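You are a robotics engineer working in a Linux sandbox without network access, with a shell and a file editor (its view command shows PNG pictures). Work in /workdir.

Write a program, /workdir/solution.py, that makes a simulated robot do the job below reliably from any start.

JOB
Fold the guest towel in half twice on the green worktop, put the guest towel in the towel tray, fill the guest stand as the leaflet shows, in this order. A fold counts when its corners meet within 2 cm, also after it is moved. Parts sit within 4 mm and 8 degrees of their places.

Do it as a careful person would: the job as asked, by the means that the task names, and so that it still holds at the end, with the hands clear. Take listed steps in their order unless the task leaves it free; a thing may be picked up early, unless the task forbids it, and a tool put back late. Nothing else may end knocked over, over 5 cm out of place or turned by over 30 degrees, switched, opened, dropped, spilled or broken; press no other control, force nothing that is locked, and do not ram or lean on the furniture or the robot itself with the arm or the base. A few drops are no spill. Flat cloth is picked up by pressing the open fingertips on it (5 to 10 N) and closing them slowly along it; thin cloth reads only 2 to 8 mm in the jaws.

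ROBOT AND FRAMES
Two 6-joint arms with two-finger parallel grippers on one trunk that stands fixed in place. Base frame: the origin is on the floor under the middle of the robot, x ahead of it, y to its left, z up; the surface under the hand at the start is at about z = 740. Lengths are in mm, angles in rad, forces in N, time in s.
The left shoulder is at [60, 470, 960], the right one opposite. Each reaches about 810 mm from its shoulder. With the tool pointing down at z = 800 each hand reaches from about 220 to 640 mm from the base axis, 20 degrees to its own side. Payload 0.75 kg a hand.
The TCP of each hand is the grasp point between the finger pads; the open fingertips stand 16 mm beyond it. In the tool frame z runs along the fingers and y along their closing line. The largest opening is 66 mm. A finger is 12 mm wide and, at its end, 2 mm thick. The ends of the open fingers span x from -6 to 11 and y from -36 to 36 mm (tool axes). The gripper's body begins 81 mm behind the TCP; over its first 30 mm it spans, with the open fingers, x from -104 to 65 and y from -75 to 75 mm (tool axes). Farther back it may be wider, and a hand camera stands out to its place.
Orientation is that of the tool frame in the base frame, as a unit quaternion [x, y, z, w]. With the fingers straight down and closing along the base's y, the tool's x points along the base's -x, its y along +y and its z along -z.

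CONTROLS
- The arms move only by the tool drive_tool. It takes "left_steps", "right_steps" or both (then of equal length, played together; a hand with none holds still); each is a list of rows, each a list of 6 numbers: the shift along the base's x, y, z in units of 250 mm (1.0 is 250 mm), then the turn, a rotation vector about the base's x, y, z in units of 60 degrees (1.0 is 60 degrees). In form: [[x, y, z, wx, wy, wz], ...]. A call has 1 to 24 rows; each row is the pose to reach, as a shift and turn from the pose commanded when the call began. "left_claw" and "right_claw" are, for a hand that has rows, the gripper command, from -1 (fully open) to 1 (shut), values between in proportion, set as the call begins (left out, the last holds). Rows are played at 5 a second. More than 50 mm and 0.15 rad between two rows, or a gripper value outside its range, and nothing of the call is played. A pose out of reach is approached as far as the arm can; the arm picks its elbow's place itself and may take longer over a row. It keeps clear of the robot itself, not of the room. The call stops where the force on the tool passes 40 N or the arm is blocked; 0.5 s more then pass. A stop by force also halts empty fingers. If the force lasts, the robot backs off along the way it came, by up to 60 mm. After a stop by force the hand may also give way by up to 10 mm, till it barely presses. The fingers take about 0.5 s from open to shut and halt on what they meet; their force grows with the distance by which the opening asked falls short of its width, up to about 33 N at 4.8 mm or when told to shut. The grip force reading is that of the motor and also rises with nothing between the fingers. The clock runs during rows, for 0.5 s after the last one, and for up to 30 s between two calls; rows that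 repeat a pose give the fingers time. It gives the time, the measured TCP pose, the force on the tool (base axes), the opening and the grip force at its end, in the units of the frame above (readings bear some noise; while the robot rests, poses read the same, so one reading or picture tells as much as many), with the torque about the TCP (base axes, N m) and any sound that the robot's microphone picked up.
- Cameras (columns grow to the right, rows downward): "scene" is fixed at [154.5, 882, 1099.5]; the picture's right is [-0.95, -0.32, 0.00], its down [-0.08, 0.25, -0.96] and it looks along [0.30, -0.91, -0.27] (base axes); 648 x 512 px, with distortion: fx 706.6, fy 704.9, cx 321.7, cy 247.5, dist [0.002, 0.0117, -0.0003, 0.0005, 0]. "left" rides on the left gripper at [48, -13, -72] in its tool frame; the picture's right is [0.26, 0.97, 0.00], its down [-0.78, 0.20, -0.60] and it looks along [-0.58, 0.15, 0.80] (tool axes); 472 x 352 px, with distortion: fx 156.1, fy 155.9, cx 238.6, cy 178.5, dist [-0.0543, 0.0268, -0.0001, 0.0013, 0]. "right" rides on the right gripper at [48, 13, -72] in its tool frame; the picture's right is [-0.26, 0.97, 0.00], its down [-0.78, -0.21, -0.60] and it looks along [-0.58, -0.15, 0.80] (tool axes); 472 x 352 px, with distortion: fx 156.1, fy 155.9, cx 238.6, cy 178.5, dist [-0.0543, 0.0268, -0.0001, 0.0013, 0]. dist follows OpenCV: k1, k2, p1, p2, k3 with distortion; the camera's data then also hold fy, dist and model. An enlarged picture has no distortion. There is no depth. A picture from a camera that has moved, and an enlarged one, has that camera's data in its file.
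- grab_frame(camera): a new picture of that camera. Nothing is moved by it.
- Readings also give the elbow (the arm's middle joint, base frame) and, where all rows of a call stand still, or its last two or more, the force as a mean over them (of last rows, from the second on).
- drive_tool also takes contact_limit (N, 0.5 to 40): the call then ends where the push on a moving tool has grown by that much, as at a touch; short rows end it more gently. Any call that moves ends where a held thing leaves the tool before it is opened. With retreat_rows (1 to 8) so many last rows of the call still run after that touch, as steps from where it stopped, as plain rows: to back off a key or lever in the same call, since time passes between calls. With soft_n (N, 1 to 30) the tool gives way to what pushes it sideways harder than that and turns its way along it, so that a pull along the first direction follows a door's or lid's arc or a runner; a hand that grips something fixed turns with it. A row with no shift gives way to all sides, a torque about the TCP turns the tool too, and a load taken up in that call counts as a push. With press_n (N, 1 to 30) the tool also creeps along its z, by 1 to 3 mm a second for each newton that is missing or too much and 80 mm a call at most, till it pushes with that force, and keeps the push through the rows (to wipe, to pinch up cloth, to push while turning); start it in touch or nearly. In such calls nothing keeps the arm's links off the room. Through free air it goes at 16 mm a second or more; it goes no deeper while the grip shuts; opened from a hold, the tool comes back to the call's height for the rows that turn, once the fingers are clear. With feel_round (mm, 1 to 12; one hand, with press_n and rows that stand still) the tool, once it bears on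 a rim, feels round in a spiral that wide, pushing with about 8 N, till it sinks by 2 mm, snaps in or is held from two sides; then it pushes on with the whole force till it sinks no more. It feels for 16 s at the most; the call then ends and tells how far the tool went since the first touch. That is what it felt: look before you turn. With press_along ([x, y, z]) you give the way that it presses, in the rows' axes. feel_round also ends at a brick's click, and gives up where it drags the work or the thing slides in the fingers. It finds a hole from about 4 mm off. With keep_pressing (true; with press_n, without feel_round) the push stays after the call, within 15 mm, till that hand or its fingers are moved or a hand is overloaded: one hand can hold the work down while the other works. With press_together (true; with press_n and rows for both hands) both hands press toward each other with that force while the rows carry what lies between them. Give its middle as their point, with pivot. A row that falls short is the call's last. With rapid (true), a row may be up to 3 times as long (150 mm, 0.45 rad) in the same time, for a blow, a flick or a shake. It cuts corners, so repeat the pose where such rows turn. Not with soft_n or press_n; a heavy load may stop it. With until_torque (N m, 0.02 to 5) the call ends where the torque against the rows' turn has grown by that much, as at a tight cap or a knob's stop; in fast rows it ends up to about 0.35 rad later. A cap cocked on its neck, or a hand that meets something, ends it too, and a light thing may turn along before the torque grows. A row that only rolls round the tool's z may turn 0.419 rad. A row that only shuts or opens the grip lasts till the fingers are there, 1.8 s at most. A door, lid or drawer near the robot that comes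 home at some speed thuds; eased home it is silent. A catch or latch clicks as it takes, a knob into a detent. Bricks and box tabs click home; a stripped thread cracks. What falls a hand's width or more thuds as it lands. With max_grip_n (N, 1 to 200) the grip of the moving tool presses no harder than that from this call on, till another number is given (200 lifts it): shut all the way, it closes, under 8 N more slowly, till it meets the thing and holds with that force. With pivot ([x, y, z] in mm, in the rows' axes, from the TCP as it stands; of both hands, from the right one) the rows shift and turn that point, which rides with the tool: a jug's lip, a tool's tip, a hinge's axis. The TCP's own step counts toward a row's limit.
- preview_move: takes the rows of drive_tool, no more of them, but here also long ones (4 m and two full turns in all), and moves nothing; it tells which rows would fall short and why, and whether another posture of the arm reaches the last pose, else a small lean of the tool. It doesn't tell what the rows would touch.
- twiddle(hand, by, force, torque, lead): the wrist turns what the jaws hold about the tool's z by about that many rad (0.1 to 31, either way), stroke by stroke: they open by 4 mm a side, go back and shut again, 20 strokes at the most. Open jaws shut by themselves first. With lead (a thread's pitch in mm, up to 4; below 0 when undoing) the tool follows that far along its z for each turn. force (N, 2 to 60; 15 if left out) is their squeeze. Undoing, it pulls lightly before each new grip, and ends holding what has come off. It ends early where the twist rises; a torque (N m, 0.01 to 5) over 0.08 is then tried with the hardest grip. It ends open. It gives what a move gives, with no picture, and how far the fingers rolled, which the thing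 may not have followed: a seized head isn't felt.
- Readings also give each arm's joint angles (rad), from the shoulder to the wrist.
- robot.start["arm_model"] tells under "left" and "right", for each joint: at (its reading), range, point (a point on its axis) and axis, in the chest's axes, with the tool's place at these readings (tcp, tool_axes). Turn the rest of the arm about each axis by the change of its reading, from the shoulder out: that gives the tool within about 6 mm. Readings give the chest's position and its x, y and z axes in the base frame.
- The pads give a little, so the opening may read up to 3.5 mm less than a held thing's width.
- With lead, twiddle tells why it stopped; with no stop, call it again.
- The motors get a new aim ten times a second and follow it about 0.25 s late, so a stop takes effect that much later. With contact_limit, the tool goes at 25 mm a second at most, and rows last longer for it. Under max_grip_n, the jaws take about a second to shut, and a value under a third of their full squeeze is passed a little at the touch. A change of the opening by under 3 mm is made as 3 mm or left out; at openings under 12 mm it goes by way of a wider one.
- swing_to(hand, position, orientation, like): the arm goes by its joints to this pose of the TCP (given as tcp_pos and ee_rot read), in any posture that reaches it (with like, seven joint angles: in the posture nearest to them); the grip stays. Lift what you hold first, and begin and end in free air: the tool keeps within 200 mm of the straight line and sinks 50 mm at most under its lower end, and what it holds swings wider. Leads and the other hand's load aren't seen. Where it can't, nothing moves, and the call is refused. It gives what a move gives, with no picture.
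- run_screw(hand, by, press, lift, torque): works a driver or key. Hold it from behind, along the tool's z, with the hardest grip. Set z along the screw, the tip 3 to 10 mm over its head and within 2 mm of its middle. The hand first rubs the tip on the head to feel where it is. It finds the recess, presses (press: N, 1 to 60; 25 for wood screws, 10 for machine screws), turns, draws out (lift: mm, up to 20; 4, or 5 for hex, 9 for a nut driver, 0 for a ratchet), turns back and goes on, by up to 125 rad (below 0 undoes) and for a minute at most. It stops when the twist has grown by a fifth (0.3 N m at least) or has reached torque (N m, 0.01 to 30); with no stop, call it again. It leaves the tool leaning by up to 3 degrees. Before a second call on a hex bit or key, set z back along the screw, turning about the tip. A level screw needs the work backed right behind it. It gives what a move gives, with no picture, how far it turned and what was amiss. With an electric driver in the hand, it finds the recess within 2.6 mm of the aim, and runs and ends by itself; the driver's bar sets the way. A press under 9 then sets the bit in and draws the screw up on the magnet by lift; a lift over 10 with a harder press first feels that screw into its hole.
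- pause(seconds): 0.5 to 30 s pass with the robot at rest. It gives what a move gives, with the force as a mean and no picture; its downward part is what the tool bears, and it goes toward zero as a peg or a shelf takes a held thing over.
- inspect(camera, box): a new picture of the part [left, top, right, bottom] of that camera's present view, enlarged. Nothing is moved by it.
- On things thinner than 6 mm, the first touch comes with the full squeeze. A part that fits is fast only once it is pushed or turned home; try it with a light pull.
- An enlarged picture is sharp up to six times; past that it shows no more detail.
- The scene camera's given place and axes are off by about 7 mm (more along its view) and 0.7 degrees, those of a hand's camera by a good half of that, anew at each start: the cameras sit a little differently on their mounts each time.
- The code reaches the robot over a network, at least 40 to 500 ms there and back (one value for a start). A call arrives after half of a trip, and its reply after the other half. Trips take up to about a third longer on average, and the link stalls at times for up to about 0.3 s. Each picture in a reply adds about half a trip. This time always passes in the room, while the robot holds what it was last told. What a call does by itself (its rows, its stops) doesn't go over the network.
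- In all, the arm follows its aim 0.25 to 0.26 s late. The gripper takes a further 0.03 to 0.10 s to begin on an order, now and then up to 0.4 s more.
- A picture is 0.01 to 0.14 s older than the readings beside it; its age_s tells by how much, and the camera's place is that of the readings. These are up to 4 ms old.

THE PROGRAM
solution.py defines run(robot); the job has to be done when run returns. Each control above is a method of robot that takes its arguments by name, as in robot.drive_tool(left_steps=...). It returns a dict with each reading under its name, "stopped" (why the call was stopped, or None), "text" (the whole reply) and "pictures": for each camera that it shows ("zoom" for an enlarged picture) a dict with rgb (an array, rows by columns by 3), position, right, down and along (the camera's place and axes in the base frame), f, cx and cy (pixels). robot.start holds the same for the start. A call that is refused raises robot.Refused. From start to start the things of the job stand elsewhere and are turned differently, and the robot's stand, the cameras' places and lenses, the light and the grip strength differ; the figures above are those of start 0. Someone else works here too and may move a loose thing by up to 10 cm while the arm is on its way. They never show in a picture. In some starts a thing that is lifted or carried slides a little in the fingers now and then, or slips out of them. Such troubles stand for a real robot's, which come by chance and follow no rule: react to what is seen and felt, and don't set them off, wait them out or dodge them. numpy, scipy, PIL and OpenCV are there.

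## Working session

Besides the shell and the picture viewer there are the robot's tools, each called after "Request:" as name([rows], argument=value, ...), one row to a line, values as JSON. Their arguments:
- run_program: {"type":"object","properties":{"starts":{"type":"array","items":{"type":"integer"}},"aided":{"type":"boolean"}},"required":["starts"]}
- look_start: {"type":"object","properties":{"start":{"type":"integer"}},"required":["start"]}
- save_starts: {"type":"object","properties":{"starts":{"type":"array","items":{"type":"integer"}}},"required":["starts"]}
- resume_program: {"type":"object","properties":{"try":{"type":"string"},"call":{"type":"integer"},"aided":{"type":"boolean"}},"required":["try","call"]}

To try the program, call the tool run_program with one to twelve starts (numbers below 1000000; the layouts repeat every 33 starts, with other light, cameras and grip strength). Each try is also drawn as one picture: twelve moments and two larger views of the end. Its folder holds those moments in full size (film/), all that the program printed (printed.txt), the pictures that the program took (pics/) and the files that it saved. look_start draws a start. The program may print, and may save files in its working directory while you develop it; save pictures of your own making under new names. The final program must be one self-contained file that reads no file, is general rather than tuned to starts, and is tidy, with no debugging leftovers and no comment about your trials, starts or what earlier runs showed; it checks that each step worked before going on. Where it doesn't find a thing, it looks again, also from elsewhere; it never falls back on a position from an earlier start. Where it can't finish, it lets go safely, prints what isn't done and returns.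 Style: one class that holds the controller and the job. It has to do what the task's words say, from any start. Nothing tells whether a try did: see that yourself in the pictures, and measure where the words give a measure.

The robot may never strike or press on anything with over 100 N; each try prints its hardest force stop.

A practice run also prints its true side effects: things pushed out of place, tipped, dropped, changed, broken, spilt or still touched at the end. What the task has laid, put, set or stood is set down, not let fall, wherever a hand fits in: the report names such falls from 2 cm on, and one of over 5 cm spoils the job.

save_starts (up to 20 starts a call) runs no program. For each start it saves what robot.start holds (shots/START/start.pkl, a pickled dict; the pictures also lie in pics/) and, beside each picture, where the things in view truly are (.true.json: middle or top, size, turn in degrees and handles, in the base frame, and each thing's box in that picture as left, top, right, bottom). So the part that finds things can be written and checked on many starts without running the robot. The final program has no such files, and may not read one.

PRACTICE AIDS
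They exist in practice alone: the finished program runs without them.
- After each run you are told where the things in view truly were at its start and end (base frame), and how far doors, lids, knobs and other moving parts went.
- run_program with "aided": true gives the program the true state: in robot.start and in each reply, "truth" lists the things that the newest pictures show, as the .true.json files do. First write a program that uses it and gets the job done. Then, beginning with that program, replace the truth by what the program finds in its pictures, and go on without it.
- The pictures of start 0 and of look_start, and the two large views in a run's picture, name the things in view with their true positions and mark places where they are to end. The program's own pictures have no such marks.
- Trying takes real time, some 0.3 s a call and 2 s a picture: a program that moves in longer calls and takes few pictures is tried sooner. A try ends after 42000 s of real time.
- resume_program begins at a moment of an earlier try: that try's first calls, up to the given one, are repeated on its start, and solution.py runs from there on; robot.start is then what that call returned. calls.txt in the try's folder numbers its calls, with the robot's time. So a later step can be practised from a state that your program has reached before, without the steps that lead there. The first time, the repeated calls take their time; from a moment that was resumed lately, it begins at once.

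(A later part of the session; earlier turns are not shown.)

View /workdir/view/a.png

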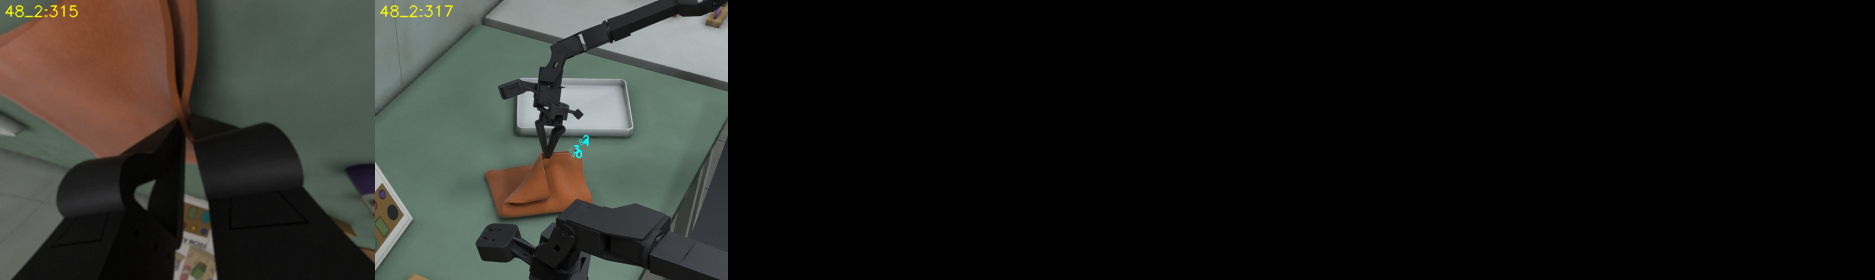

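```bash
cd /workdir; wc src/*.py; cat dev/build.sh; cat dev/sy.sh; cat dev/sx.py
```

```text
   217   1265   9435 src/00_head.py
   254   1651  13802 src/10_motion.py
   387   2737  23916 src/20_vision.py
    92    546   5281 src/30_survey.py
   138    982   8618 src/40_cloth_vision.py
   262   1562  14214 src/50_parts.py
   462   3180  27229 src/60_towel.py
    18     66    801 src/70_job.py
  1830  11989 103296 total
#!/bin/bash
# build.sh experiment.py [replay upto]
cd /workdir; cat src/[0-8]*.py > dev/job.py
( cat src/[0-8]*.py; echo; echo; cat dev/tl.py dev/$1; echo "
def run(robot):
    import sys; sys.path.insert(0,'/workdir/dev'); import h
    h.harness(robot,exp,${2:+'$2'}${2:+,}$3)" ) > solution.py
python3 -c "import ast;ast.parse(open('/workdir/solution.py').read())"
#!/bin/bash
# sy.sh run call 'code'
cat sx.py > s2.py; cat >> s2.py <<F
def exp(x):
    j=begin(x); notes(j); j.stow=lambda p:None
    def twice(hem):
        sheet=j.fold(j.take_hem(lambda: j.find_hem(hem), 36, 0.1, 0.35), LONG, 1, 0.5, 18, 22, -12)
        j.check_fold=lambda *a:None
        try: $3
        except Trouble as e: print('TROUBLE',e)
    j.fold_twice=twice; j.do_towel()
F
./build.sh s2.py $1 $2
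def offs(j,pack,tag):
    j.robot.szoom(pack.middle+10*UP,150)
    c=C(j); o=j.order=getattr(j,'order',None) or list(np.argsort(c[:,2])); d=(c[o]-c[o[0]])@turn(UP*pack.way)*[-pack.sense,1,1]
    e=length(d[:,None,:2]-d[:,:2]).max(); k=(c[o].mean(0)-corner_of(pack))@turn(UP*pack.way)
    print(len(j.robot.log),'t%d'%j.state['clock'],'OFF',tag,'e%d'%e,fmt(d[1:,:2].round().astype(int)),'z',fmt((c[o,2]-740).round().astype(int)),'mean',fmt(k[:2].round()),fmt(pack.size))
def corner_of(pack): return pack.middle+turn(UP*pack.way)@at(pack.size*[.5*-pack.sense,-.5],0)
def shots(j,pack,angles=(0.7,0.35)):
    j.rest('left'); c=corner_of(pack)+12*UP; c+=8*unit(pack.middle-c); yaw=j.outward('right',c)
    for a in angles:
        rot=tool_axes(yaw,a-0.25); cam=c+170*(UP*np.cos(a)-heading(yaw)*np.sin(a))
        j.follow({'right':[j.within_reach('right',cam-rot@[48,13,-72],rot)]},hold=2,grip={'right':OPEN})
        v=j.picture('right'); u=np.clip(project(v,c),(56,42),(416,310)); j.picture('right',(u[0]-56,u[1]-42,u[0]+56,u[1]+42)); print(len(j.robot.log),'t0 shot',a,fmt(c),round(pack.way,3))
def square(j,pack,depth=16,final=None,press=True,ang=0):
    inward=heading(pack.way+0.75*np.pi+ang)
    tips=at(C(j).mean(0),TABLE)+inward*(depth-6)
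    pos,rot=j.top_pose('right',tips,[bearing(-inward)],OPEN); tips=pos-TIP*UP
    j.follow({'right':[(tips+UP*(TIP+45),rot)]},hold=2,grip={'right':OPEN})
    j.settle({'right':(tips+UP*(TIP+35),rot)},1.5)
    j.follow({'right':[(tips+UP*(TIP+5),rot)]},pace=10,hold=1)
    if press: j.stay(['right'],5,press_n=2,press_along=[0,0,-1])
    j.robot.grab_frame(camera='right')
    j.stay(['right'],4,grip=final or 2*depth,max_grip_n=6)
    j.robot.grab_frame(camera='right'); offs(j,pack,'squeezed %.0f'%j.width('right'))
    j.stay(['right'],3,grip=OPEN,max_grip_n=FULL_GRIP)
    j.follow({'right':[(tips+UP*(TIP+50),rot)]},pace=15,hold=1); j.robot.grab_frame(camera='right'); offs(j,pack,'squared')
def relay(j,pack,off=25,opening=50,roll=0.25,endroll=0.25,endh=22,short=25,stages=(),force=200,press=7):
    edge=corner_of(pack)+pack.sense*off*heading(pack.way); way=bearing(pack.middle-edge); L=2*length(pack.middle-edge)
    j.rest('left'); j.follow(j.single_file(edge,way,(20,110,0)),hold=2)
    pos,rot=j.edge_pose('right',edge,way,opening,roll,0.0,1); P=dict(press_n=press,press_along=[0,0,-1])
    j.follow({'right':[(pos+45*UP,rot),(pos+28*UP,rot)]},grip={'right':opening},hold=1,max_grip_n=force); j.settle({'right':(pos+28*UP,rot)},1.5)
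    j.follow({'right':[(pos+9*UP,rot)]},pace=6,hold=1); j.stay(['right'],7,**P)
    def tip():
        p,r=j.pose('right'); t=[p+r@[0,s*j.width('right')/2,TIP] for s in(1,-1)]; t=np.array(sorted(t,key=lambda q:q@heading(way)))
        return fmt(((t-edge)@turn(UP*way))[:,::2].round().astype(int))
    T=[tip()]
    for w,adv in stages:
        j.call('drive_tool',right_steps=[[*(heading(way)*adv/250*min(k/2,1)),0,0,0] for k in range(1,6)],right_claw=1-2*w/OPEN,**P); T.append(tip())
    j.robot.grab_frame(camera='right'); print(len(j.robot.log),'t0 staged',*T)
    j.stay(['right'],3 if force>50 else 6,grip=0,**P); j.carry({'right':[(j.pose('right')[0]+35*UP,rot)]},pace=15,hold=1); j.note('pinched')
    j.carry(j.single_file(edge,way,(30,50,roll),(0.4*L,0.6*L,0),(0.6*L,L+25,0)),pace=20,hold=2)
    j.note('lift')
    way=way-pack.way+j.bench.way; end=j.bench.middle+heading(way)*(L/2+12)
    j.carry(j.single_file(end,way,(15,L+25,0)),pace=25,hold=4)
    j.carry(j.single_file(end,way,(15,L-22,0),(-50,L-52,0.25),(64-L,60,endroll),(short-L,endh,endroll)),pace=15,hold=2)
    j.note('end')
    j.stay(['right'],2,grip=50)
    j.follow(j.single_file(end,way,(short-8-L,47,endroll),(short-15-L,85,endroll)),pace=20)
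    pack.middle=j.bench.middle; pack.way=j.bench.way
    j.measure_fold(pack,QUARTERED,(99,99)); print('   laid',fmt((pack.middle-j.bench.middle)@turn(UP*way)),round(pack.way-j.bench.way,2)); offs(j,pack,'relaid %s'%off)
def fold2(j,sheet,sense=1,opening=50,proll=0.3,scoop=((40,4),(28,2)),roll=0.4,height=26,bite=32,aside=0,**k):
    def left_edge():
        j.measure_fold(sheet, HALVED, (10, 22)); print('OFF folded once')
        way = sheet.way - np.pi / 2
        return Bag(middle=sheet.middle - heading(way) * sheet.size[1] / 2, way=way, width=sheet.size[0])
    pack=foldx(j,j.take_hem(left_edge,opening,proll,0.4,scoop),SHORT,sense,roll,height,bite,aside,**k); pack.sense=sense
    j.measure_fold(pack,QUARTERED,(99,99)); offs(j,pack,'twice'); return pack
def foldx(self, hem, size, sense, roll, height, bite, aside=0.0, hang=260, flat=(235,45), arc=((170,95),(115,95)), lean=0.0):
    def lead(*stages, aside=0.0, **options):
        self.carry(self.abreast(foot, span, *[(sense * far, high, lean) for far, high, lean in stages], aside=aside), **options)
    span, half = hem.width - 2 * INSET, size / 2
    foot = Bag(**vars(self.bench_line(-sense * half / 2)), width=hem.width)
    self.carry(self.abreast(hem, span, (half / 2, 0.55 * hang, 0), (half / 2, hang + 20, 0)))
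    lead((-70, hang + 20, lean), aside=-10 * sense, hold=5, pace=25)
    self.note("hang")
    lead((30, hang - 14, lean), (0.6 * half, hang - 0.28 * half, lean), (half + 45, hang - half - 12, lean), pace=20); print('lean',[round(self.pose(h)[1][:,2]@heading(foot.way),2) for h in HANDS])
    self.note("lay")
    if flat: lead((*flat, lean), pace=15); self.note("flat")
    lead(*[(*a, 0.2 * roll) for a in arc], pace=20)
    for attempt in range(3):
        lead((bite + 55 + 20 * attempt, 65 + 10 * attempt, 0.6 * roll), pace=15, hold=2)
        found = self.see_hem(foot, 60, sense)
        if found is not None:
            break
        foot.middle = foot.middle + 20 * sense * heading(foot.way)
    else:
        raise Trouble("the lower corners don't lie flat")
    foot = found
    lead((bite + 14, height + 18, roll), aside=aside, pace=15, hold=2)
    foot = self.see_hem(foot, 25, sense) or foot
    lead((bite, height, roll), aside=aside, pace=10, hold=1)
    self.note("end")
    self.follow(self.abreast(foot, span, (sense * (bite - 9), height + 3, roll), aside=aside), grip=dict.fromkeys(HANDS,18),hold=1); self.note('open')
    self.follow(self.abreast(foot, span + 10, (sense * (bite - 22), height + 14, roll),
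                             (sense * (bite - 28), height + 50, roll), aside=aside), pace=20, grip=dict.fromkeys(HANDS,44))
    return Bag(middle=foot.middle + heading(foot.way) * sense * half / 2, way=foot.way)
def lays(j,sheet,variants,opening=46,proll=0.15,scoop=()):
    def left_edge():
        j.measure_fold(sheet, HALVED, (10, 22)); print('OFF folded once')
        way = sheet.way - np.pi / 2
        return Bag(middle=sheet.middle - heading(way) * sheet.size[1] / 2, way=way, width=sheet.size[0])
    B=lambda:(C(j)-j.bench.middle)@turn(UP*j.bench.way)
    j.robot.szoom(j.bench.middle,300); S=B(); lo=[k for k in np.argsort(S[:,2]) if S[k,1]<0]
    hem=j.take_hem(left_edge,opening,proll,0.4,scoop); span=hem.width-2*INSET; hang=250
    j.carry(j.abreast(hem, span, (70, 0.55 * hang, 0), (70, hang + 30, 0)))
    for sense,lean,path in variants:
        foot=j.bench_line(-sense*(110)); out=[]
        def lead(*stages,**o):
            j.carry(j.abreast(foot,span,*[(sense*far,high,lean) for far,high in stages]),**o); j.robot.szoom(j.bench.middle+60*UP,250); c=B()
            d=(c[lo[0]]-c[lo[1]])*sense; out.append('%s@%d,%d'%(fmt((d*[-sense,1,1]).round().astype(int)),c[lo[0],0],c[lo[0],2]))
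        lead((60,hang-10),(-50,hang+30),hold=6,pace=25)
        lead(*{'a':[(30,hang-14),(84,hang-39)],'s':[(-35,hang+5),(-15,hang-20),(40,hang-45)],'d':[(0,hang+5),(110,hang-25)]}[path],pace=20)
        lead((185,hang-152),pace=20)
        if lean<0.1: lead((265,40),pace=15)
        print(len(j.robot.log),'t0 var',sense,lean,path,*out,'%.2f'%(j.pose('right')[1][:,2]@heading(foot.way)))
def foldr(j,sheet,off=90,opening=50,proll=0.3,scoop=((40,4),(28,2)),roll=-0.8,height=24,bite=30,aside=0,side=-1,top=112):
    j.measure_fold(sheet, HALVED, (10, 22)); print('OFF folded once')
    way=sheet.way-np.pi/2; edge=sheet.middle-heading(way)*sheet.size[1]/2+heading(sheet.way)*(off-sheet.size[0]/2); W=sheet.size[1]
    j.rest('left')
    P=lambda *st,a=0:{'right':[j.hem_pose('right',edge+heading(way)*far+heading(sheet.way)*a+UP*high,way,r,0.2,side) for far,high,r in st]}
    j.follow(P((15,150,0),(15,75,0)),hold=2)
    def seen(far,sign):
        o=j.see_towel('right'); l=(o.points[o.clear]-edge[:2])@turn(UP*way)[:2,:2]; k=(abs(l[:,0]-far)<22)&(abs(l[:,1])<45); print('edge',k.sum(),np.median(l[k,0])-far); return np.median(l[k,0]) if k.sum()>3 else far
    s=seen(0,1)
    if not j.pinch({'right':j.edge_pose('right',edge+heading(way)*s,way,opening,proll,0.2,side)},opening,scoop=scoop): raise Trouble('miss')
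    j.carry(P((45,50,proll/2),(90,top-20,0),(150,top,0.4*roll),(200,top-25,0.6*roll)),pace=15,hold=1); j.note('lay')
    j.carry(P((W-bite-25,height+30,0.7*roll),a=aside),pace=15,hold=2); W=seen(W,-1); j.note('back')
    j.carry(P((W-bite-8,height+10,roll),(W-bite,height,roll),a=aside),pace=10,hold=1); j.note('end')
    j.follow(P((W-bite+6,height+4,roll),a=aside),grip={'right':18},hold=1); j.note('open')
    j.follow(P((W-bite+30,height+18,roll),(W-bite+40,height+55,roll),a=aside),pace=15,grip={'right':30})
    pack=Bag(middle=sheet.middle+heading(way)*70,way=way,sense=-1)
    j.travel({'right':j.viewpoint('right',pack.middle,200)},grip={'right':OPEN}); vars(pack).update(vars(j.sheet([j.see_towel('right',TABLE+12)],way))); offs(j,pack,'twice'); return pack
```

```bash
cd /workdir; cat src/00_head.py src/10_motion.py src/70_job.py
```

```text
"""Folds the guest towel twice, lays it in the tray and fills the guest stand."""
import re
from types import SimpleNamespace as Bag

import cv2
import numpy as np
from scipy import ndimage
from scipy.spatial.transform import Rotation

Trouble = RuntimeError         # a step that didn't work and may be tried again

HANDS = ("left", "right")
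SIDES = {"left": 1, "right": -1}
OTHER = {"left": "right", "right": "left"}
UP = np.array([0.0, 0.0, 1.0])
TABLE = 740.0                  # height of the worktop
CLOTH = TABLE + 4.0            # height of the towel lying flat

# The towel, and how it is handled
LONG, SHORT = 400.0, 280.0
HALVED, QUARTERED = (201.0, 303.0), (149.0, 201.0)  # its outline from above, folded once and twice
TRAY_INSIDE = (101.0, 131.0)   # half the tray's inner size
TOWEL_TRIES = 5
INSET = 22.0                   # from a corner to where the fingers take a hem
HANGERS = {hand: np.array([385.0, 80.0 * side, 1385.0]) for hand, side in SIDES.items()}  # where it is let hang

# The arm
JOINTS = [0, 1, 3, 4, 5, 6]    # the readings that belong to real joints
HAND_LENGTH = 200.0            # wrist to TCP
ARM_LENGTH = 606.0             # shoulder to wrist, stretched
ARM_REACH = 582.0              # the part of that which is used
TIP = 16.0                     # fingertips beyond the TCP
OPEN = 66.0
JOINT_PLAY = np.array([2.0, 19.0, 6.0, 2.2, 1.5, 1.5]) / 1000
TILTS = np.arange(0, 0.8, 0.11)  # leans with which a part may be held
ASIDE = (0, 1.2, 1.6, 1.6, 2.2, 2.2, 2.2)  # how far from the aim a part is tried, one time after the other
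PART_GRIP, FULL_GRIP = 22, 200
BEAM_FRONT, BEAM_TOP = 178.0, 872.0  # the robot's low crossbeam, with a margin

# How far the readings may be from the truth. For an arm: joint offsets, sag of shoulder, elbow and wrist,
# shift and turn of the hand, shift of the base. For the scene camera: shift and turn.
ARM_DOUBT = np.r_[.012, .02, .03, .03, .05, .04, .015, .015, .03, 2.5, 1.5, 1.5, .007, .007, .007, 2, 2, 2]
SCENE_DOUBT = np.r_[6, 6, 6, .009, .009, .009]
CAMERA_SLOTS = {"left": np.arange(18), "right": np.arange(18, 36), "scene": np.arange(36, 42)}

# Colours, as stretches of (log red/green, log blue/green) measured from the worktop's green
COLOURS = {
    "green": ((-.04, -.04), (.01, .01)), "pale": ((.14, .17), (.18, -.01)), "lime": ((-.02, -.24), (-.1, -.5)),
    "teal": ((-.35, .14), (-1.1, .14)), "blue": ((-.05, .45), (-.55, .78)), "purple": ((.32, .45), (.6, .85)),
    "red": ((.75, .04), (1.4, -.08)), "orange": ((.56, -.1), (.85, -.6)), "wood": ((.36, -.28), (.55, -.85)),
    "yellow": ((.28, -.6), (.42, -1.8)),
}
LABEL = {name: i for i, name in enumerate([*COLOURS, "dark", "hidden"])}

# The view from above: its corner, its cells and their size
MAP_CORNER, MAP_SHAPE, CELL = np.array([90.0, -900.0]), (400, 840), 2.0
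MAP_POINTS = np.indices(MAP_SHAPE).transpose(1, 2, 0) * CELL + MAP_CORNER

# Where the left and the right hand look from: place, yaw and tilt
SURVEY = [
    (((410, 370, 980), 0.3, 0.45), ((370, -90, 990), 0.7, 0.35)),
    (((340, 90, 980), -0.7, 0.35), ((440, -400, 980), -0.2, 0.5)),
    (((320, 220, 970), -0.1, 0.0), ((320, -170, 970), 0.2, 0.0)),
]
FURTHER_LOOKS = [
    (((300, 520, 950), 0.3, 0.0), ((500, -130, 930), 0.9, 0.45)),
    (((500, 150, 930), -0.6, 0.4), ((300, -500, 960), -0.3, 0.0)),
    (((480, 430, 930), -0.5, 0.3), ((290, -30, 930), 0.4, 0.1)),
]


def unit(v):
    v = np.asarray(v, float)
    return v / (np.linalg.norm(v, axis=-1, keepdims=True) + 1e-12)


def length(v):
    return np.linalg.norm(v, axis=-1)


def turn(rotvec):
    return cv2.Rodrigues(np.asarray(rotvec, float))[0]


def rotvec(matrix):
    return Rotation.from_matrix(matrix).as_rotvec()


def heading(angle):
    return np.array([np.cos(angle), np.sin(angle), 0.0])


def bearing(v):
    return np.arctan2(v[1], v[0])


def wrap(angle, period=2 * np.pi):
    return (angle + period / 2) % period - period / 2


def at(xy, z):
    return np.array([xy[0], xy[1], z], float)


def tool_axes(yaw, tilt=0.0, toward=None):
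    """Fingers down, camera facing `yaw`, then leaned by `tilt` toward a heading."""
    toward = yaw if toward is None else toward
    return turn(heading(toward - np.pi / 2) * tilt) @ turn(UP * yaw) @ np.diag([-1.0, 1.0, -1.0])


def ring(z, radius, half=(0, 0), middle=(0, 0)):
    """A level circle, or with `half` a rectangle with rounded corners."""
    angles = (np.arange(32) + 0.5) * np.pi / 16
    spokes = np.c_[np.cos(angles), np.sin(angles)]
    return np.c_[middle + spokes * radius + np.sign(spokes) * half, np.full(32, float(z))]


def solid(low, high, radius, half=(0, 0), top_radius=None, rounding=0.0):
    """Points whose hull is an upright cylinder, cone or box, its lower and upper edges rounded."""
    steps = np.unique(np.array([(0.08, 0.62), (0.62, 0.08)]) * rounding, axis=0)
    return np.vstack([ring(low + rise, radius - inset, half) for rise, inset in steps]
                     + [ring(high - drop, (top_radius or radius) - inset, half) for drop, inset in steps[::-1]])


def project(view, points):
    seen = (points - view.pos) @ view.rot.T
    return seen[..., :2] / np.maximum(seen[..., 2:], 5.0) * view.focal + view.centre


def on_level(view, pixels, z):
    """Where the rays through these pixels meet the height z."""
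    flat = (np.asarray(pixels, float) - view.centre) / view.focal
    rays = np.concatenate([flat, np.ones_like(flat[..., :1])], -1) @ view.rot
    return view.pos + rays * (z - view.pos[2]) / np.minimum(rays[..., 2:], -1e-3)


def to_cells(points):
    return (np.asarray(points)[..., :2] - MAP_CORNER) / CELL


def from_cells(cells):
    return np.asarray(cells) * CELL + MAP_CORNER


def sample(image, pixels, smooth=False, outside=0):
    pixels = np.asarray(pixels, np.float32)
    return cv2.remap(image, pixels, None, cv2.INTER_LINEAR if smooth else cv2.INTER_NEAREST,
                     borderMode=cv2.BORDER_CONSTANT, borderValue=outside)


def paint(shape, outlines):
    """A mask of the convex hulls of these sets of (column, row) points."""
    mask = np.zeros(shape, np.uint8)
    for points in outlines:
        hull = cv2.convexHull(np.round(np.clip(points, -4000, 4000) * 8).astype(np.int32))
        cv2.fillConvexPoly(mask, hull, 1, shift=3)
    return mask > 0


def grow(mask, cells):
    return cv2.distanceTransform((~mask).astype(np.uint8), cv2.DIST_L2, 5) <= cells


def largest(mask):
    patches, _ = ndimage.label(mask)
    return mask & (patches == np.argmax(np.r_[0, np.bincount(patches.ravel())[1:]]))


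def box_points(xs, ys, zs):
    return np.stack(np.meshgrid(xs, ys, zs), -1).reshape(-1, 3)


FINGER_POINTS = 84


def hand_shape(opening):
    """Points on the fingers, the rail, the camera and the block opposite it, in the tool frame."""
    across, outside, depth = box_points((-1, 0, 1), (0, 1), np.arange(0, 80, 13.0)).T
    finger = np.c_[across * (6 + 0.36 * depth), opening / 2 + outside * (2.5 + 0.37 * depth), TIP - depth]
    return np.vstack([finger, finger * [1, -1, 1], box_points((-32, 0, 32), np.linspace(-76, 76, 9), -81),
                      box_points((42, 65), (-28, 0, 28), (-60, -85)), box_points((-65, -90, -115), (-27, 0, 27), -92)])


def miniature(colour, x, *blends):
    return dict(colours=[colour], trim=["pale", "dark"], blends=list(blends), glossy=True,
                pieces=[solid(0, 58, 13, rounding=2.6), solid(55, 75, 10.1, rounding=1.4)],
                seat=("stand", x, 39.3, POCKET_FLOOR), pinch=(45, 14))


# The stand's pockets, in its own frame (x to the right, y to the back), and the things on the worktop. The parts
# are listed in the leaflet's order, each with its seat (on what, and where) and its pinch (how high on the part
# and how far up the fingers).
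POCKET_FLOOR, STAND_TOP = 8.0, 22.0
POCKETS = [ring(20.4, 13.8, middle=(x, 39.3)) for x in (-78, -26, 26, 78)] + [
    ring(20.4, 25.1, middle=(-68, -27)), ring(20.4, 22.1, middle=(72, -27)), ring(20.4, 3, (14.4, 24.4), (4.3, -27))]
THINGS = {
    "stand": dict(colours=["wood"], pieces=[solid(0.4, STAND_TOP, 0.5, (103.1, 62.1))], pockets=POCKETS, turns=True,
                  load=["blue", "yellow", "red", "purple", "lime", "pale", "teal", "dark"]),
    "tray": dict(colours=["pale"], pieces=[solid(2.6, 25, 12, (90, 120), 15)], turns=True, load=["orange"]),
    "blue miniature": miniature("blue", -78, "teal"),
    "yellow miniature": miniature("yellow", -26, "wood"),
    "red miniature": miniature("red", 26, "orange"),
    "purple miniature": miniature("purple", 78),
    "soap": dict(colours=["lime"], pieces=[solid(0, 28, 4.6, (11.4, 21.4), rounding=4.6)], turns=True,
                 seat=("stand", 4.3, -27, POCKET_FLOOR), pinch=(24, 5)),
    "tumbler": dict(colours=["pale", "dark"], pieces=[solid(0, 71.6, 23.1, top_radius=25.3)],
                    seat=("stand", -68, -27, POCKET_FLOOR), pinch=(56, 12)),
    "cotton pot": dict(colours=["pale"], trim=["dark"], pieces=[solid(0.2, 41.7, 20.9, top_radius=21.3)],
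                       seat=("stand", 72, -27, POCKET_FLOOR), pinch=(31, 9)),
    "tumbler cover": dict(colours=["teal"], pieces=[solid(0.3, 13.7, 28.1, top_radius=28.3)],
                          seat=("tumbler", 0, 0, 62.0), pinch=(9, 4.5)),
    "pot lid": dict(colours=["dark"], trim=["pale"], pieces=[solid(0, 13.7, 23.8)],
                    seat=("cotton pot", 0, 0, 32.0), pinch=(9, 4.5)),
}
PARTS = [name for name, form in THINGS.items() if "seat" in form]




class Job:
    def __init__(self, robot):
        self.robot = robot
        self.state = robot.start
        self.arms = {hand: self.read_arm(hand) for hand in HANDS}
        self.things = {}
        for i, (name, form) in enumerate(THINGS.items()):
            form = {"trim": [], "blends": [], "load": [], "pockets": [], "turns": False, "glossy": False, **form}
            self.things[name] = Bag(name=name, slots=42 + 3 * i + np.arange(3), base=TABLE, known=False, seated=False, moves=0,
                                    size=np.vstack(form["pieces"]).max(0) + 0.4, **form)
        self.held = {}
        # One estimate for the errors of the readings and the places (x, y, turn) of the things
        doubt = np.r_[ARM_DOUBT, ARM_DOUBT, SCENE_DOUBT, np.ones(3 * len(THINGS))]
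        self.estimate, self.spread = np.zeros(len(doubt)), np.diag(doubt ** 2)
        self.green = {}
        self.ground = self.bench = None

    # ------------------------------------------------------------------ kinematics

    def read_arm(self, hand):
        model = self.robot.start["arm_model"][hand]
        chest = np.array(self.robot.start["chest position"])
        points = np.array(model["point"])[JOINTS] + chest
        return Bag(zero=np.array(model["at"])[JOINTS], points=points, shoulder=points[1],
                   axes=unit(np.array(model["axis"])[JOINTS]), limits=np.array(model["range"])[JOINTS],
                   tcp=np.array(model["tcp"]) + chest, tool=turn(rotvec(np.array(model["tool_axes"]).T)),
                   lag=np.zeros(6), mount=np.zeros(3), looked_from=None)

    def chain(self, hand, q):
        """Pose of the TCP at these joint angles, and its Jacobian."""
        arm = self.arms[hand]
        rot, shift = np.eye(3), np.zeros(3)
        axes, points = np.empty((6, 3)), np.empty((6, 3))
        for i in range(6):
            axes[i], points[i] = rot @ arm.axes[i], rot @ arm.points[i] + shift
            rot = rot @ turn(arm.axes[i] * (q[i] - arm.zero[i]))
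            shift = points[i] - rot @ arm.points[i]
        tcp = rot @ arm.tcp + shift
        return tcp, rot @ arm.tool, np.vstack([np.cross(axes, tcp - points).T, axes.T])

    def solve(self, hand, pos, rot, q, chain):
        q = np.array(q, float)
        for _ in range(25):
            p, r, jac = chain(hand, q)
            scale = np.array([1, 1, 1, 200, 200, 200.0])
            miss = np.r_[pos - p, rotvec(rot @ r.T)] * scale
            if length(miss) < 0.02:
                break
            jac = jac * scale[:, None]
            step = np.linalg.solve(jac.T @ jac + 25 * np.eye(6), jac.T @ miss)
            q += step * min(1.0, 0.3 / np.abs(step).max())
            q[2] = max(q[2], 0.5)
        return q

    def joints(self, hand):
        """The joint readings, sharpened with the finer reading of the TCP."""
        rot = Rotation.from_quat(self.state[hand + "_ee_rot"]).as_matrix()
        q = np.array(self.state[hand + "_joint angles"])[JOINTS]
        p, r, jac = self.chain(hand, q)
        miss = np.array(self.state[hand + "_tcp_pos"]) - p
        return q + jac[:3].T @ np.linalg.solve(jac[:3] @ jac[:3].T + 400 * np.eye(3), miss)

    @staticmethod
    def error_model(rot, jac):
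        """The shift and turn of the hand for each of the arm's errors."""
        hinges = jac[:, [1, 2, 4]]
        load = (hinges[2] - 100 * np.cross(hinges[3:].T, rot[:, 2])[:, 2]) / [400, 300, 100]
        return np.hstack([jac, hinges * load, np.kron(np.eye(2), rot), np.eye(6)[:, :3]])

    def true_chain(self, hand, q):
        pos, rot, jac = self.chain(hand, q)
        error = self.error_model(rot, jac) @ self.estimate[CAMERA_SLOTS[hand]]
        return pos + error[:3], turn(error[3:]) @ rot, jac

    def pose(self, hand):
        return self.true_chain(hand, self.joints(hand))[:2]

    def width(self, hand):
        return self.state[hand + "_gripper_width"]

    def stretch(self, hand, pos, rot):
        return length(pos - HAND_LENGTH * rot[..., 2] - self.arms[hand].shoulder)

    def reaches(self, hand, pos, rot, most=ARM_REACH):
        """Whether the arm gets to these poses, clear of its own shoulder and of the crossbeam."""
        arm = pos - HAND_LENGTH * rot[..., 2] - self.arms[hand].shoulder
        points = pos[..., None, :] + hand_shape(OPEN)[FINGER_POINTS:] @ np.swapaxes(rot, -1, -2)
        return ((length(arm) <= most) & (length(arm[..., :2]) >= 160) & (pos[..., 0] > BEAM_FRONT + 25)
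                & ((points[..., 0] > BEAM_FRONT) | (points[..., 2] > BEAM_TOP)).all(-1))

    def wrist_bend(self, hand, pos, rot):
        """How far the tool points below the forearm's line. Near zero the wrist can't steer."""
        arm = pos - HAND_LENGTH * rot[..., 2] - self.arms[hand].shoulder
        slope = np.arcsin(unit(arm)[..., 2]) - np.arccos(np.minimum(length(arm) / ARM_LENGTH, 1))
        return slope - np.arctan2(rot[..., 2, 2], (rot[..., :2, 2] * unit(arm[..., :2])).sum(-1))

    def outward(self, hand, pos):
        return bearing(pos[:2] - self.arms[hand].shoulder[:2])

    # ------------------------------------------------------------------ motion

    def call(self, control, **arguments):
        reply = getattr(self.robot, control)(**arguments)
        if "clock" in reply:
            self.state = reply
        return reply

    def plan_rows(self, paths, pace):
        """Poses along the waypoints, as many for each hand, at most `pace` mm apart."""
        here = {hand: self.pose(hand) for hand in paths}
        rows = {hand: [] for hand in paths}
        for stage in zip(*paths.values()):
            legs = {}
            for hand, (pos, rot) in zip(paths, stage):
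                rot = here[hand][1] if rot is None else rot
                legs[hand] = (*here[hand], pos - here[hand][0], rotvec(rot @ here[hand][1].T))
                here[hand] = (pos, rot)
            count = max(max(length(leg[2]) / pace, length(leg[3]) / 0.11) for leg in legs.values())
            count = max(1, int(np.ceil(count - 0.05)))
            for hand, (pos, rot, shift, spin) in legs.items():
                rows[hand] += [(pos + shift * k / count, turn(spin * k / count) @ rot) for k in range(1, count + 1)]
        return rows

    def commands(self, hand, poses):
        """Rows for these poses, each joint led by the slack that its friction eats."""
        arm = self.arms[hand]
        q = turned_at = self.joints(hand)
        lag = arm.lag.copy()
        base_pos, base_rot, _ = self.chain(hand, q + lag)
        rows, lags = [], []
        for pos, rot in poses:
            q = self.solve(hand, pos, rot, q, self.true_chain)
            play = JOINT_PLAY.copy()
            play[1] *= 0.3 + 0.7 * length((pos - 140 * rot[:, 2] - arm.shoulder)[:2]) / 480
            moved = np.abs(q - turned_at) > 0.0012
            lag = np.where(moved, np.sign(q - turned_at) * play, lag)
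            turned_at = np.where(moved, q, turned_at)
            p, r, _ = self.chain(hand, q + lag)
            rows.append(np.r_[(p - base_pos) / 250, rotvec(r @ base_rot.T) / np.radians(60)])
            lags.append(lag)
        return np.array(rows), lags

    def follow(self, paths, pace=30.0, hold=0, grip=None, **options):
        """Moves one or both hands through true poses."""
        poses = self.plan_rows(paths, pace)
        poses = {hand: rows + rows[-1:] * hold for hand, rows in poses.items()}
        while True:
            planned = {hand: self.commands(hand, rows[:20]) for hand, rows in poses.items()}
            steps = np.stack([np.vstack([np.zeros(6), rows]) for rows, _ in planned.values()])
            gaps = np.diff(steps, axis=1)
            parts = np.ceil(np.maximum(length(gaps[..., :3]) * 250 / 48, length(gaps[..., 3:]) * np.radians(60) / 0.14)
                            .max(0) + 1e-6).astype(int)
            used = max(1, int((np.cumsum(parts) <= 24).sum()))
            arguments = dict(options)
            for hand, rows in zip(planned, steps):
                rows = [rows[i] + (rows[i + 1] - rows[i]) * (k + 1) / parts[i] for i in range(used) for k in range(parts[i])]
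                arguments[hand + "_steps"] = np.round(rows[:24], 5).tolist()
                if grip and hand in grip:
                    arguments[hand + "_claw"] = float(np.clip(1 - 2 * grip[hand] / OPEN, -1, 1))
            reply = self.call("drive_tool", **arguments)
            short = re.search(r"out of reach.*?row (\d+).*?short by ([\d.]+) mm.*", reply["text"])
            if short:
                used = min(used, int((np.cumsum(parts) < int(short[1])).sum()) + 1)
            for hand in planned:
                self.arms[hand].lag = np.zeros(6) if reply["stopped"] or short else planned[hand][1][used - 1]
            poses = {hand: rows[used:] for hand, rows in poses.items()}
            if reply["stopped"] or short and float(short[2]) > (30 if poses[hand] else 15):
                raise Trouble(reply["stopped"] or "a pose is out of reach")
            if not poses[hand]:
                return

    def move(self, hand, *waypoints, rot=None, grip=None, **options):
        self.follow({hand: [(np.array(p, float), rot) for p in waypoints]},
                    grip=None if grip is None else {hand: grip}, **options)

    def route(self, hand, pos, rot, height):
        """Waypoints up to a height, across and down to a pose, round the shoulder and within the wrist's roll."""
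        start, start_rot = self.pose(hand)
        ends = [(at(start, max(start[2], height)), start_rot), (at(pos, max(pos[2], height)), rot)]
        middle = (ends[0][0] + ends[1][0]) / 2
        middle[0] = max(middle[0], min(320, middle[0] + 0.3 * length(start - pos)))
        yaws, tilts = [], []
        for p, r in ends:
            yaws.append(wrap(bearing(r[:, 1] + np.cross(UP, -r[:, 0])) - np.pi / 2 - self.outward(hand, p)))
            tilts.append(np.arccos(-r[2, 2]))
        if abs(yaws[0] - yaws[1]) > 1.2:
            half_way = tool_axes(self.outward(hand, middle) + np.mean(yaws), np.mean(tilts))
        else:
            half_way = turn(rotvec(rot @ start_rot.T) / 2) @ start_rot
        stages = [(ends[0], height - start[2] > 3), ((middle, half_way), length(start - pos) > 60 or abs(yaws[0] - yaws[1]) > 1.2),
                  (ends[1], height - pos[2] > 3), ((pos, rot), True)]
        return [self.within_reach(hand, *stage) for stage, needed in stages if needed]

    def within_reach(self, hand, pos, rot):
        """The pose, leaned outward about the TCP as far as the arm needs."""
        axis = np.cross(heading(self.outward(hand, pos)), UP)
        for lean in np.arange(0, 1.3, 0.03):
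            if self.stretch(hand, pos, turn(axis * lean) @ rot) <= ARM_REACH + 8:
                break
        return pos, turn(axis * lean) @ rot

    def travel(self, goals, height=TABLE + 130, hold=2, **options):
        height = max([height] + [TABLE + 105 + held.thing.pinch[0] for held in self.held.values()])
        routes = {hand: self.route(hand, *goal, height) for hand, goal in goals.items()}
        count = max(map(len, routes.values()))
        self.follow({hand: way + way[-1:] * (count - len(way)) for hand, way in routes.items()},
                    **{"pace": 45, "hold": hold, **options})

    def rest(self, *hands):
        """Takes the hands out of the way, each to its own side."""
        goals = {hand: (np.array([290, 430 * SIDES[hand], 1000.0]), tool_axes(0, 0.1)) for hand in hands}
        goals = {hand: goal for hand, goal in goals.items() if length(goal[0] - self.pose(hand)[0]) > 25}
        if goals:
            self.travel(goals, grip={hand: OPEN for hand in goals if hand not in self.held})

    def nudged(self, hand, pos, rot, beyond):
        """A pose close to a nearby one that spares the big joints small moves, in which they would stick and jump.

        The wrist makes up for them, so that the point `beyond` mm under the TCP still gets to its place.
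        """
        q = self.joints(hand)
        here, here_rot, jac = self.true_chain(hand, q)
        spin, lever, scale = rotvec(rot @ here_rot.T), -beyond * UP, np.array([1, 1, 0.3, 35, 35, 35])
        miss = np.r_[pos - here + np.cross(spin, lever), spin] * scale
        jac = np.vstack([jac[:3] + np.cross(jac[3:].T, lever).T, jac[3:]]) * scale[:, None]
        step = np.linalg.lstsq(jac, miss, 1e-3)[0]
        going_on = step[1] * self.arms[hand].lag[1] > 0
        free = np.abs(step) >= [0.006, 0.0015 if going_on else 0.005, 0.012, 0, 0, 0]
        step[:] = 0
        step[free] = np.linalg.lstsq(jac[:, free], miss, 1e-3)[0]
        return self.true_chain(hand, q + step)[:2]

    def settle(self, goals, within=1.0, tries=3, beyond=TIP, **options):
        """Corrects until the point `beyond` mm under each TCP rests where these poses would have it."""
        for _ in range(tries):
            off = {}
            for hand, (pos, rot) in goals.items():
                here, here_rot = self.pose(hand)
                spin = rotvec(rot @ here_rot.T)
                if length((pos - here - np.cross(spin, beyond * UP)) * [1, 1, 0.4]) > within or length(spin) > 0.05:
                    off[hand] = [self.nudged(hand, pos, rot, beyond) if length(spin) < 0.1 else (pos, rot)]
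            if not off:
                return
            self.follow(off, **{"pace": 5, "hold": 1, **options})

    def stay(self, hands, rows=2, grip=None, shifts=None, **options):
        """A call whose rows stand still, after a small shift at the most: for the fingers, or for pressing."""
        for hand in hands:
            options[hand + "_steps"] = [np.r_[shifts[hand] / 250 if shifts else np.zeros(3), 0, 0, 0].tolist()] * rows
            if grip is not None:
                options[hand + "_claw"] = float(np.clip(1 - 2 * grip / OPEN, -1, 1))
        return self.call("drive_tool", **options)

    # ------------------------------------------------------------------ the job

    def do_towel(self):
        """Folds the towel and lays it in the tray. Whatever goes wrong, it is opened out and folded anew."""
        self.search(self.things["tray"])
        self.bench = self.choose_bench()
        for _ in range(TOWEL_TRIES):
            self.clear_bench()
            print("CYCLE {}", fmt(self.bench))  # DEBUG
            try:
                return self.stow(self.fold_twice(self.open_out()))
            except Trouble as trouble:
                print("TROUBLE", len(self.robot.log), trouble)  # DEBUG
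                self.let_towel_down()
                self.note("down")  # DEBUG
                self.survey()
        raise Trouble("the towel doesn't get folded and into the tray")
```

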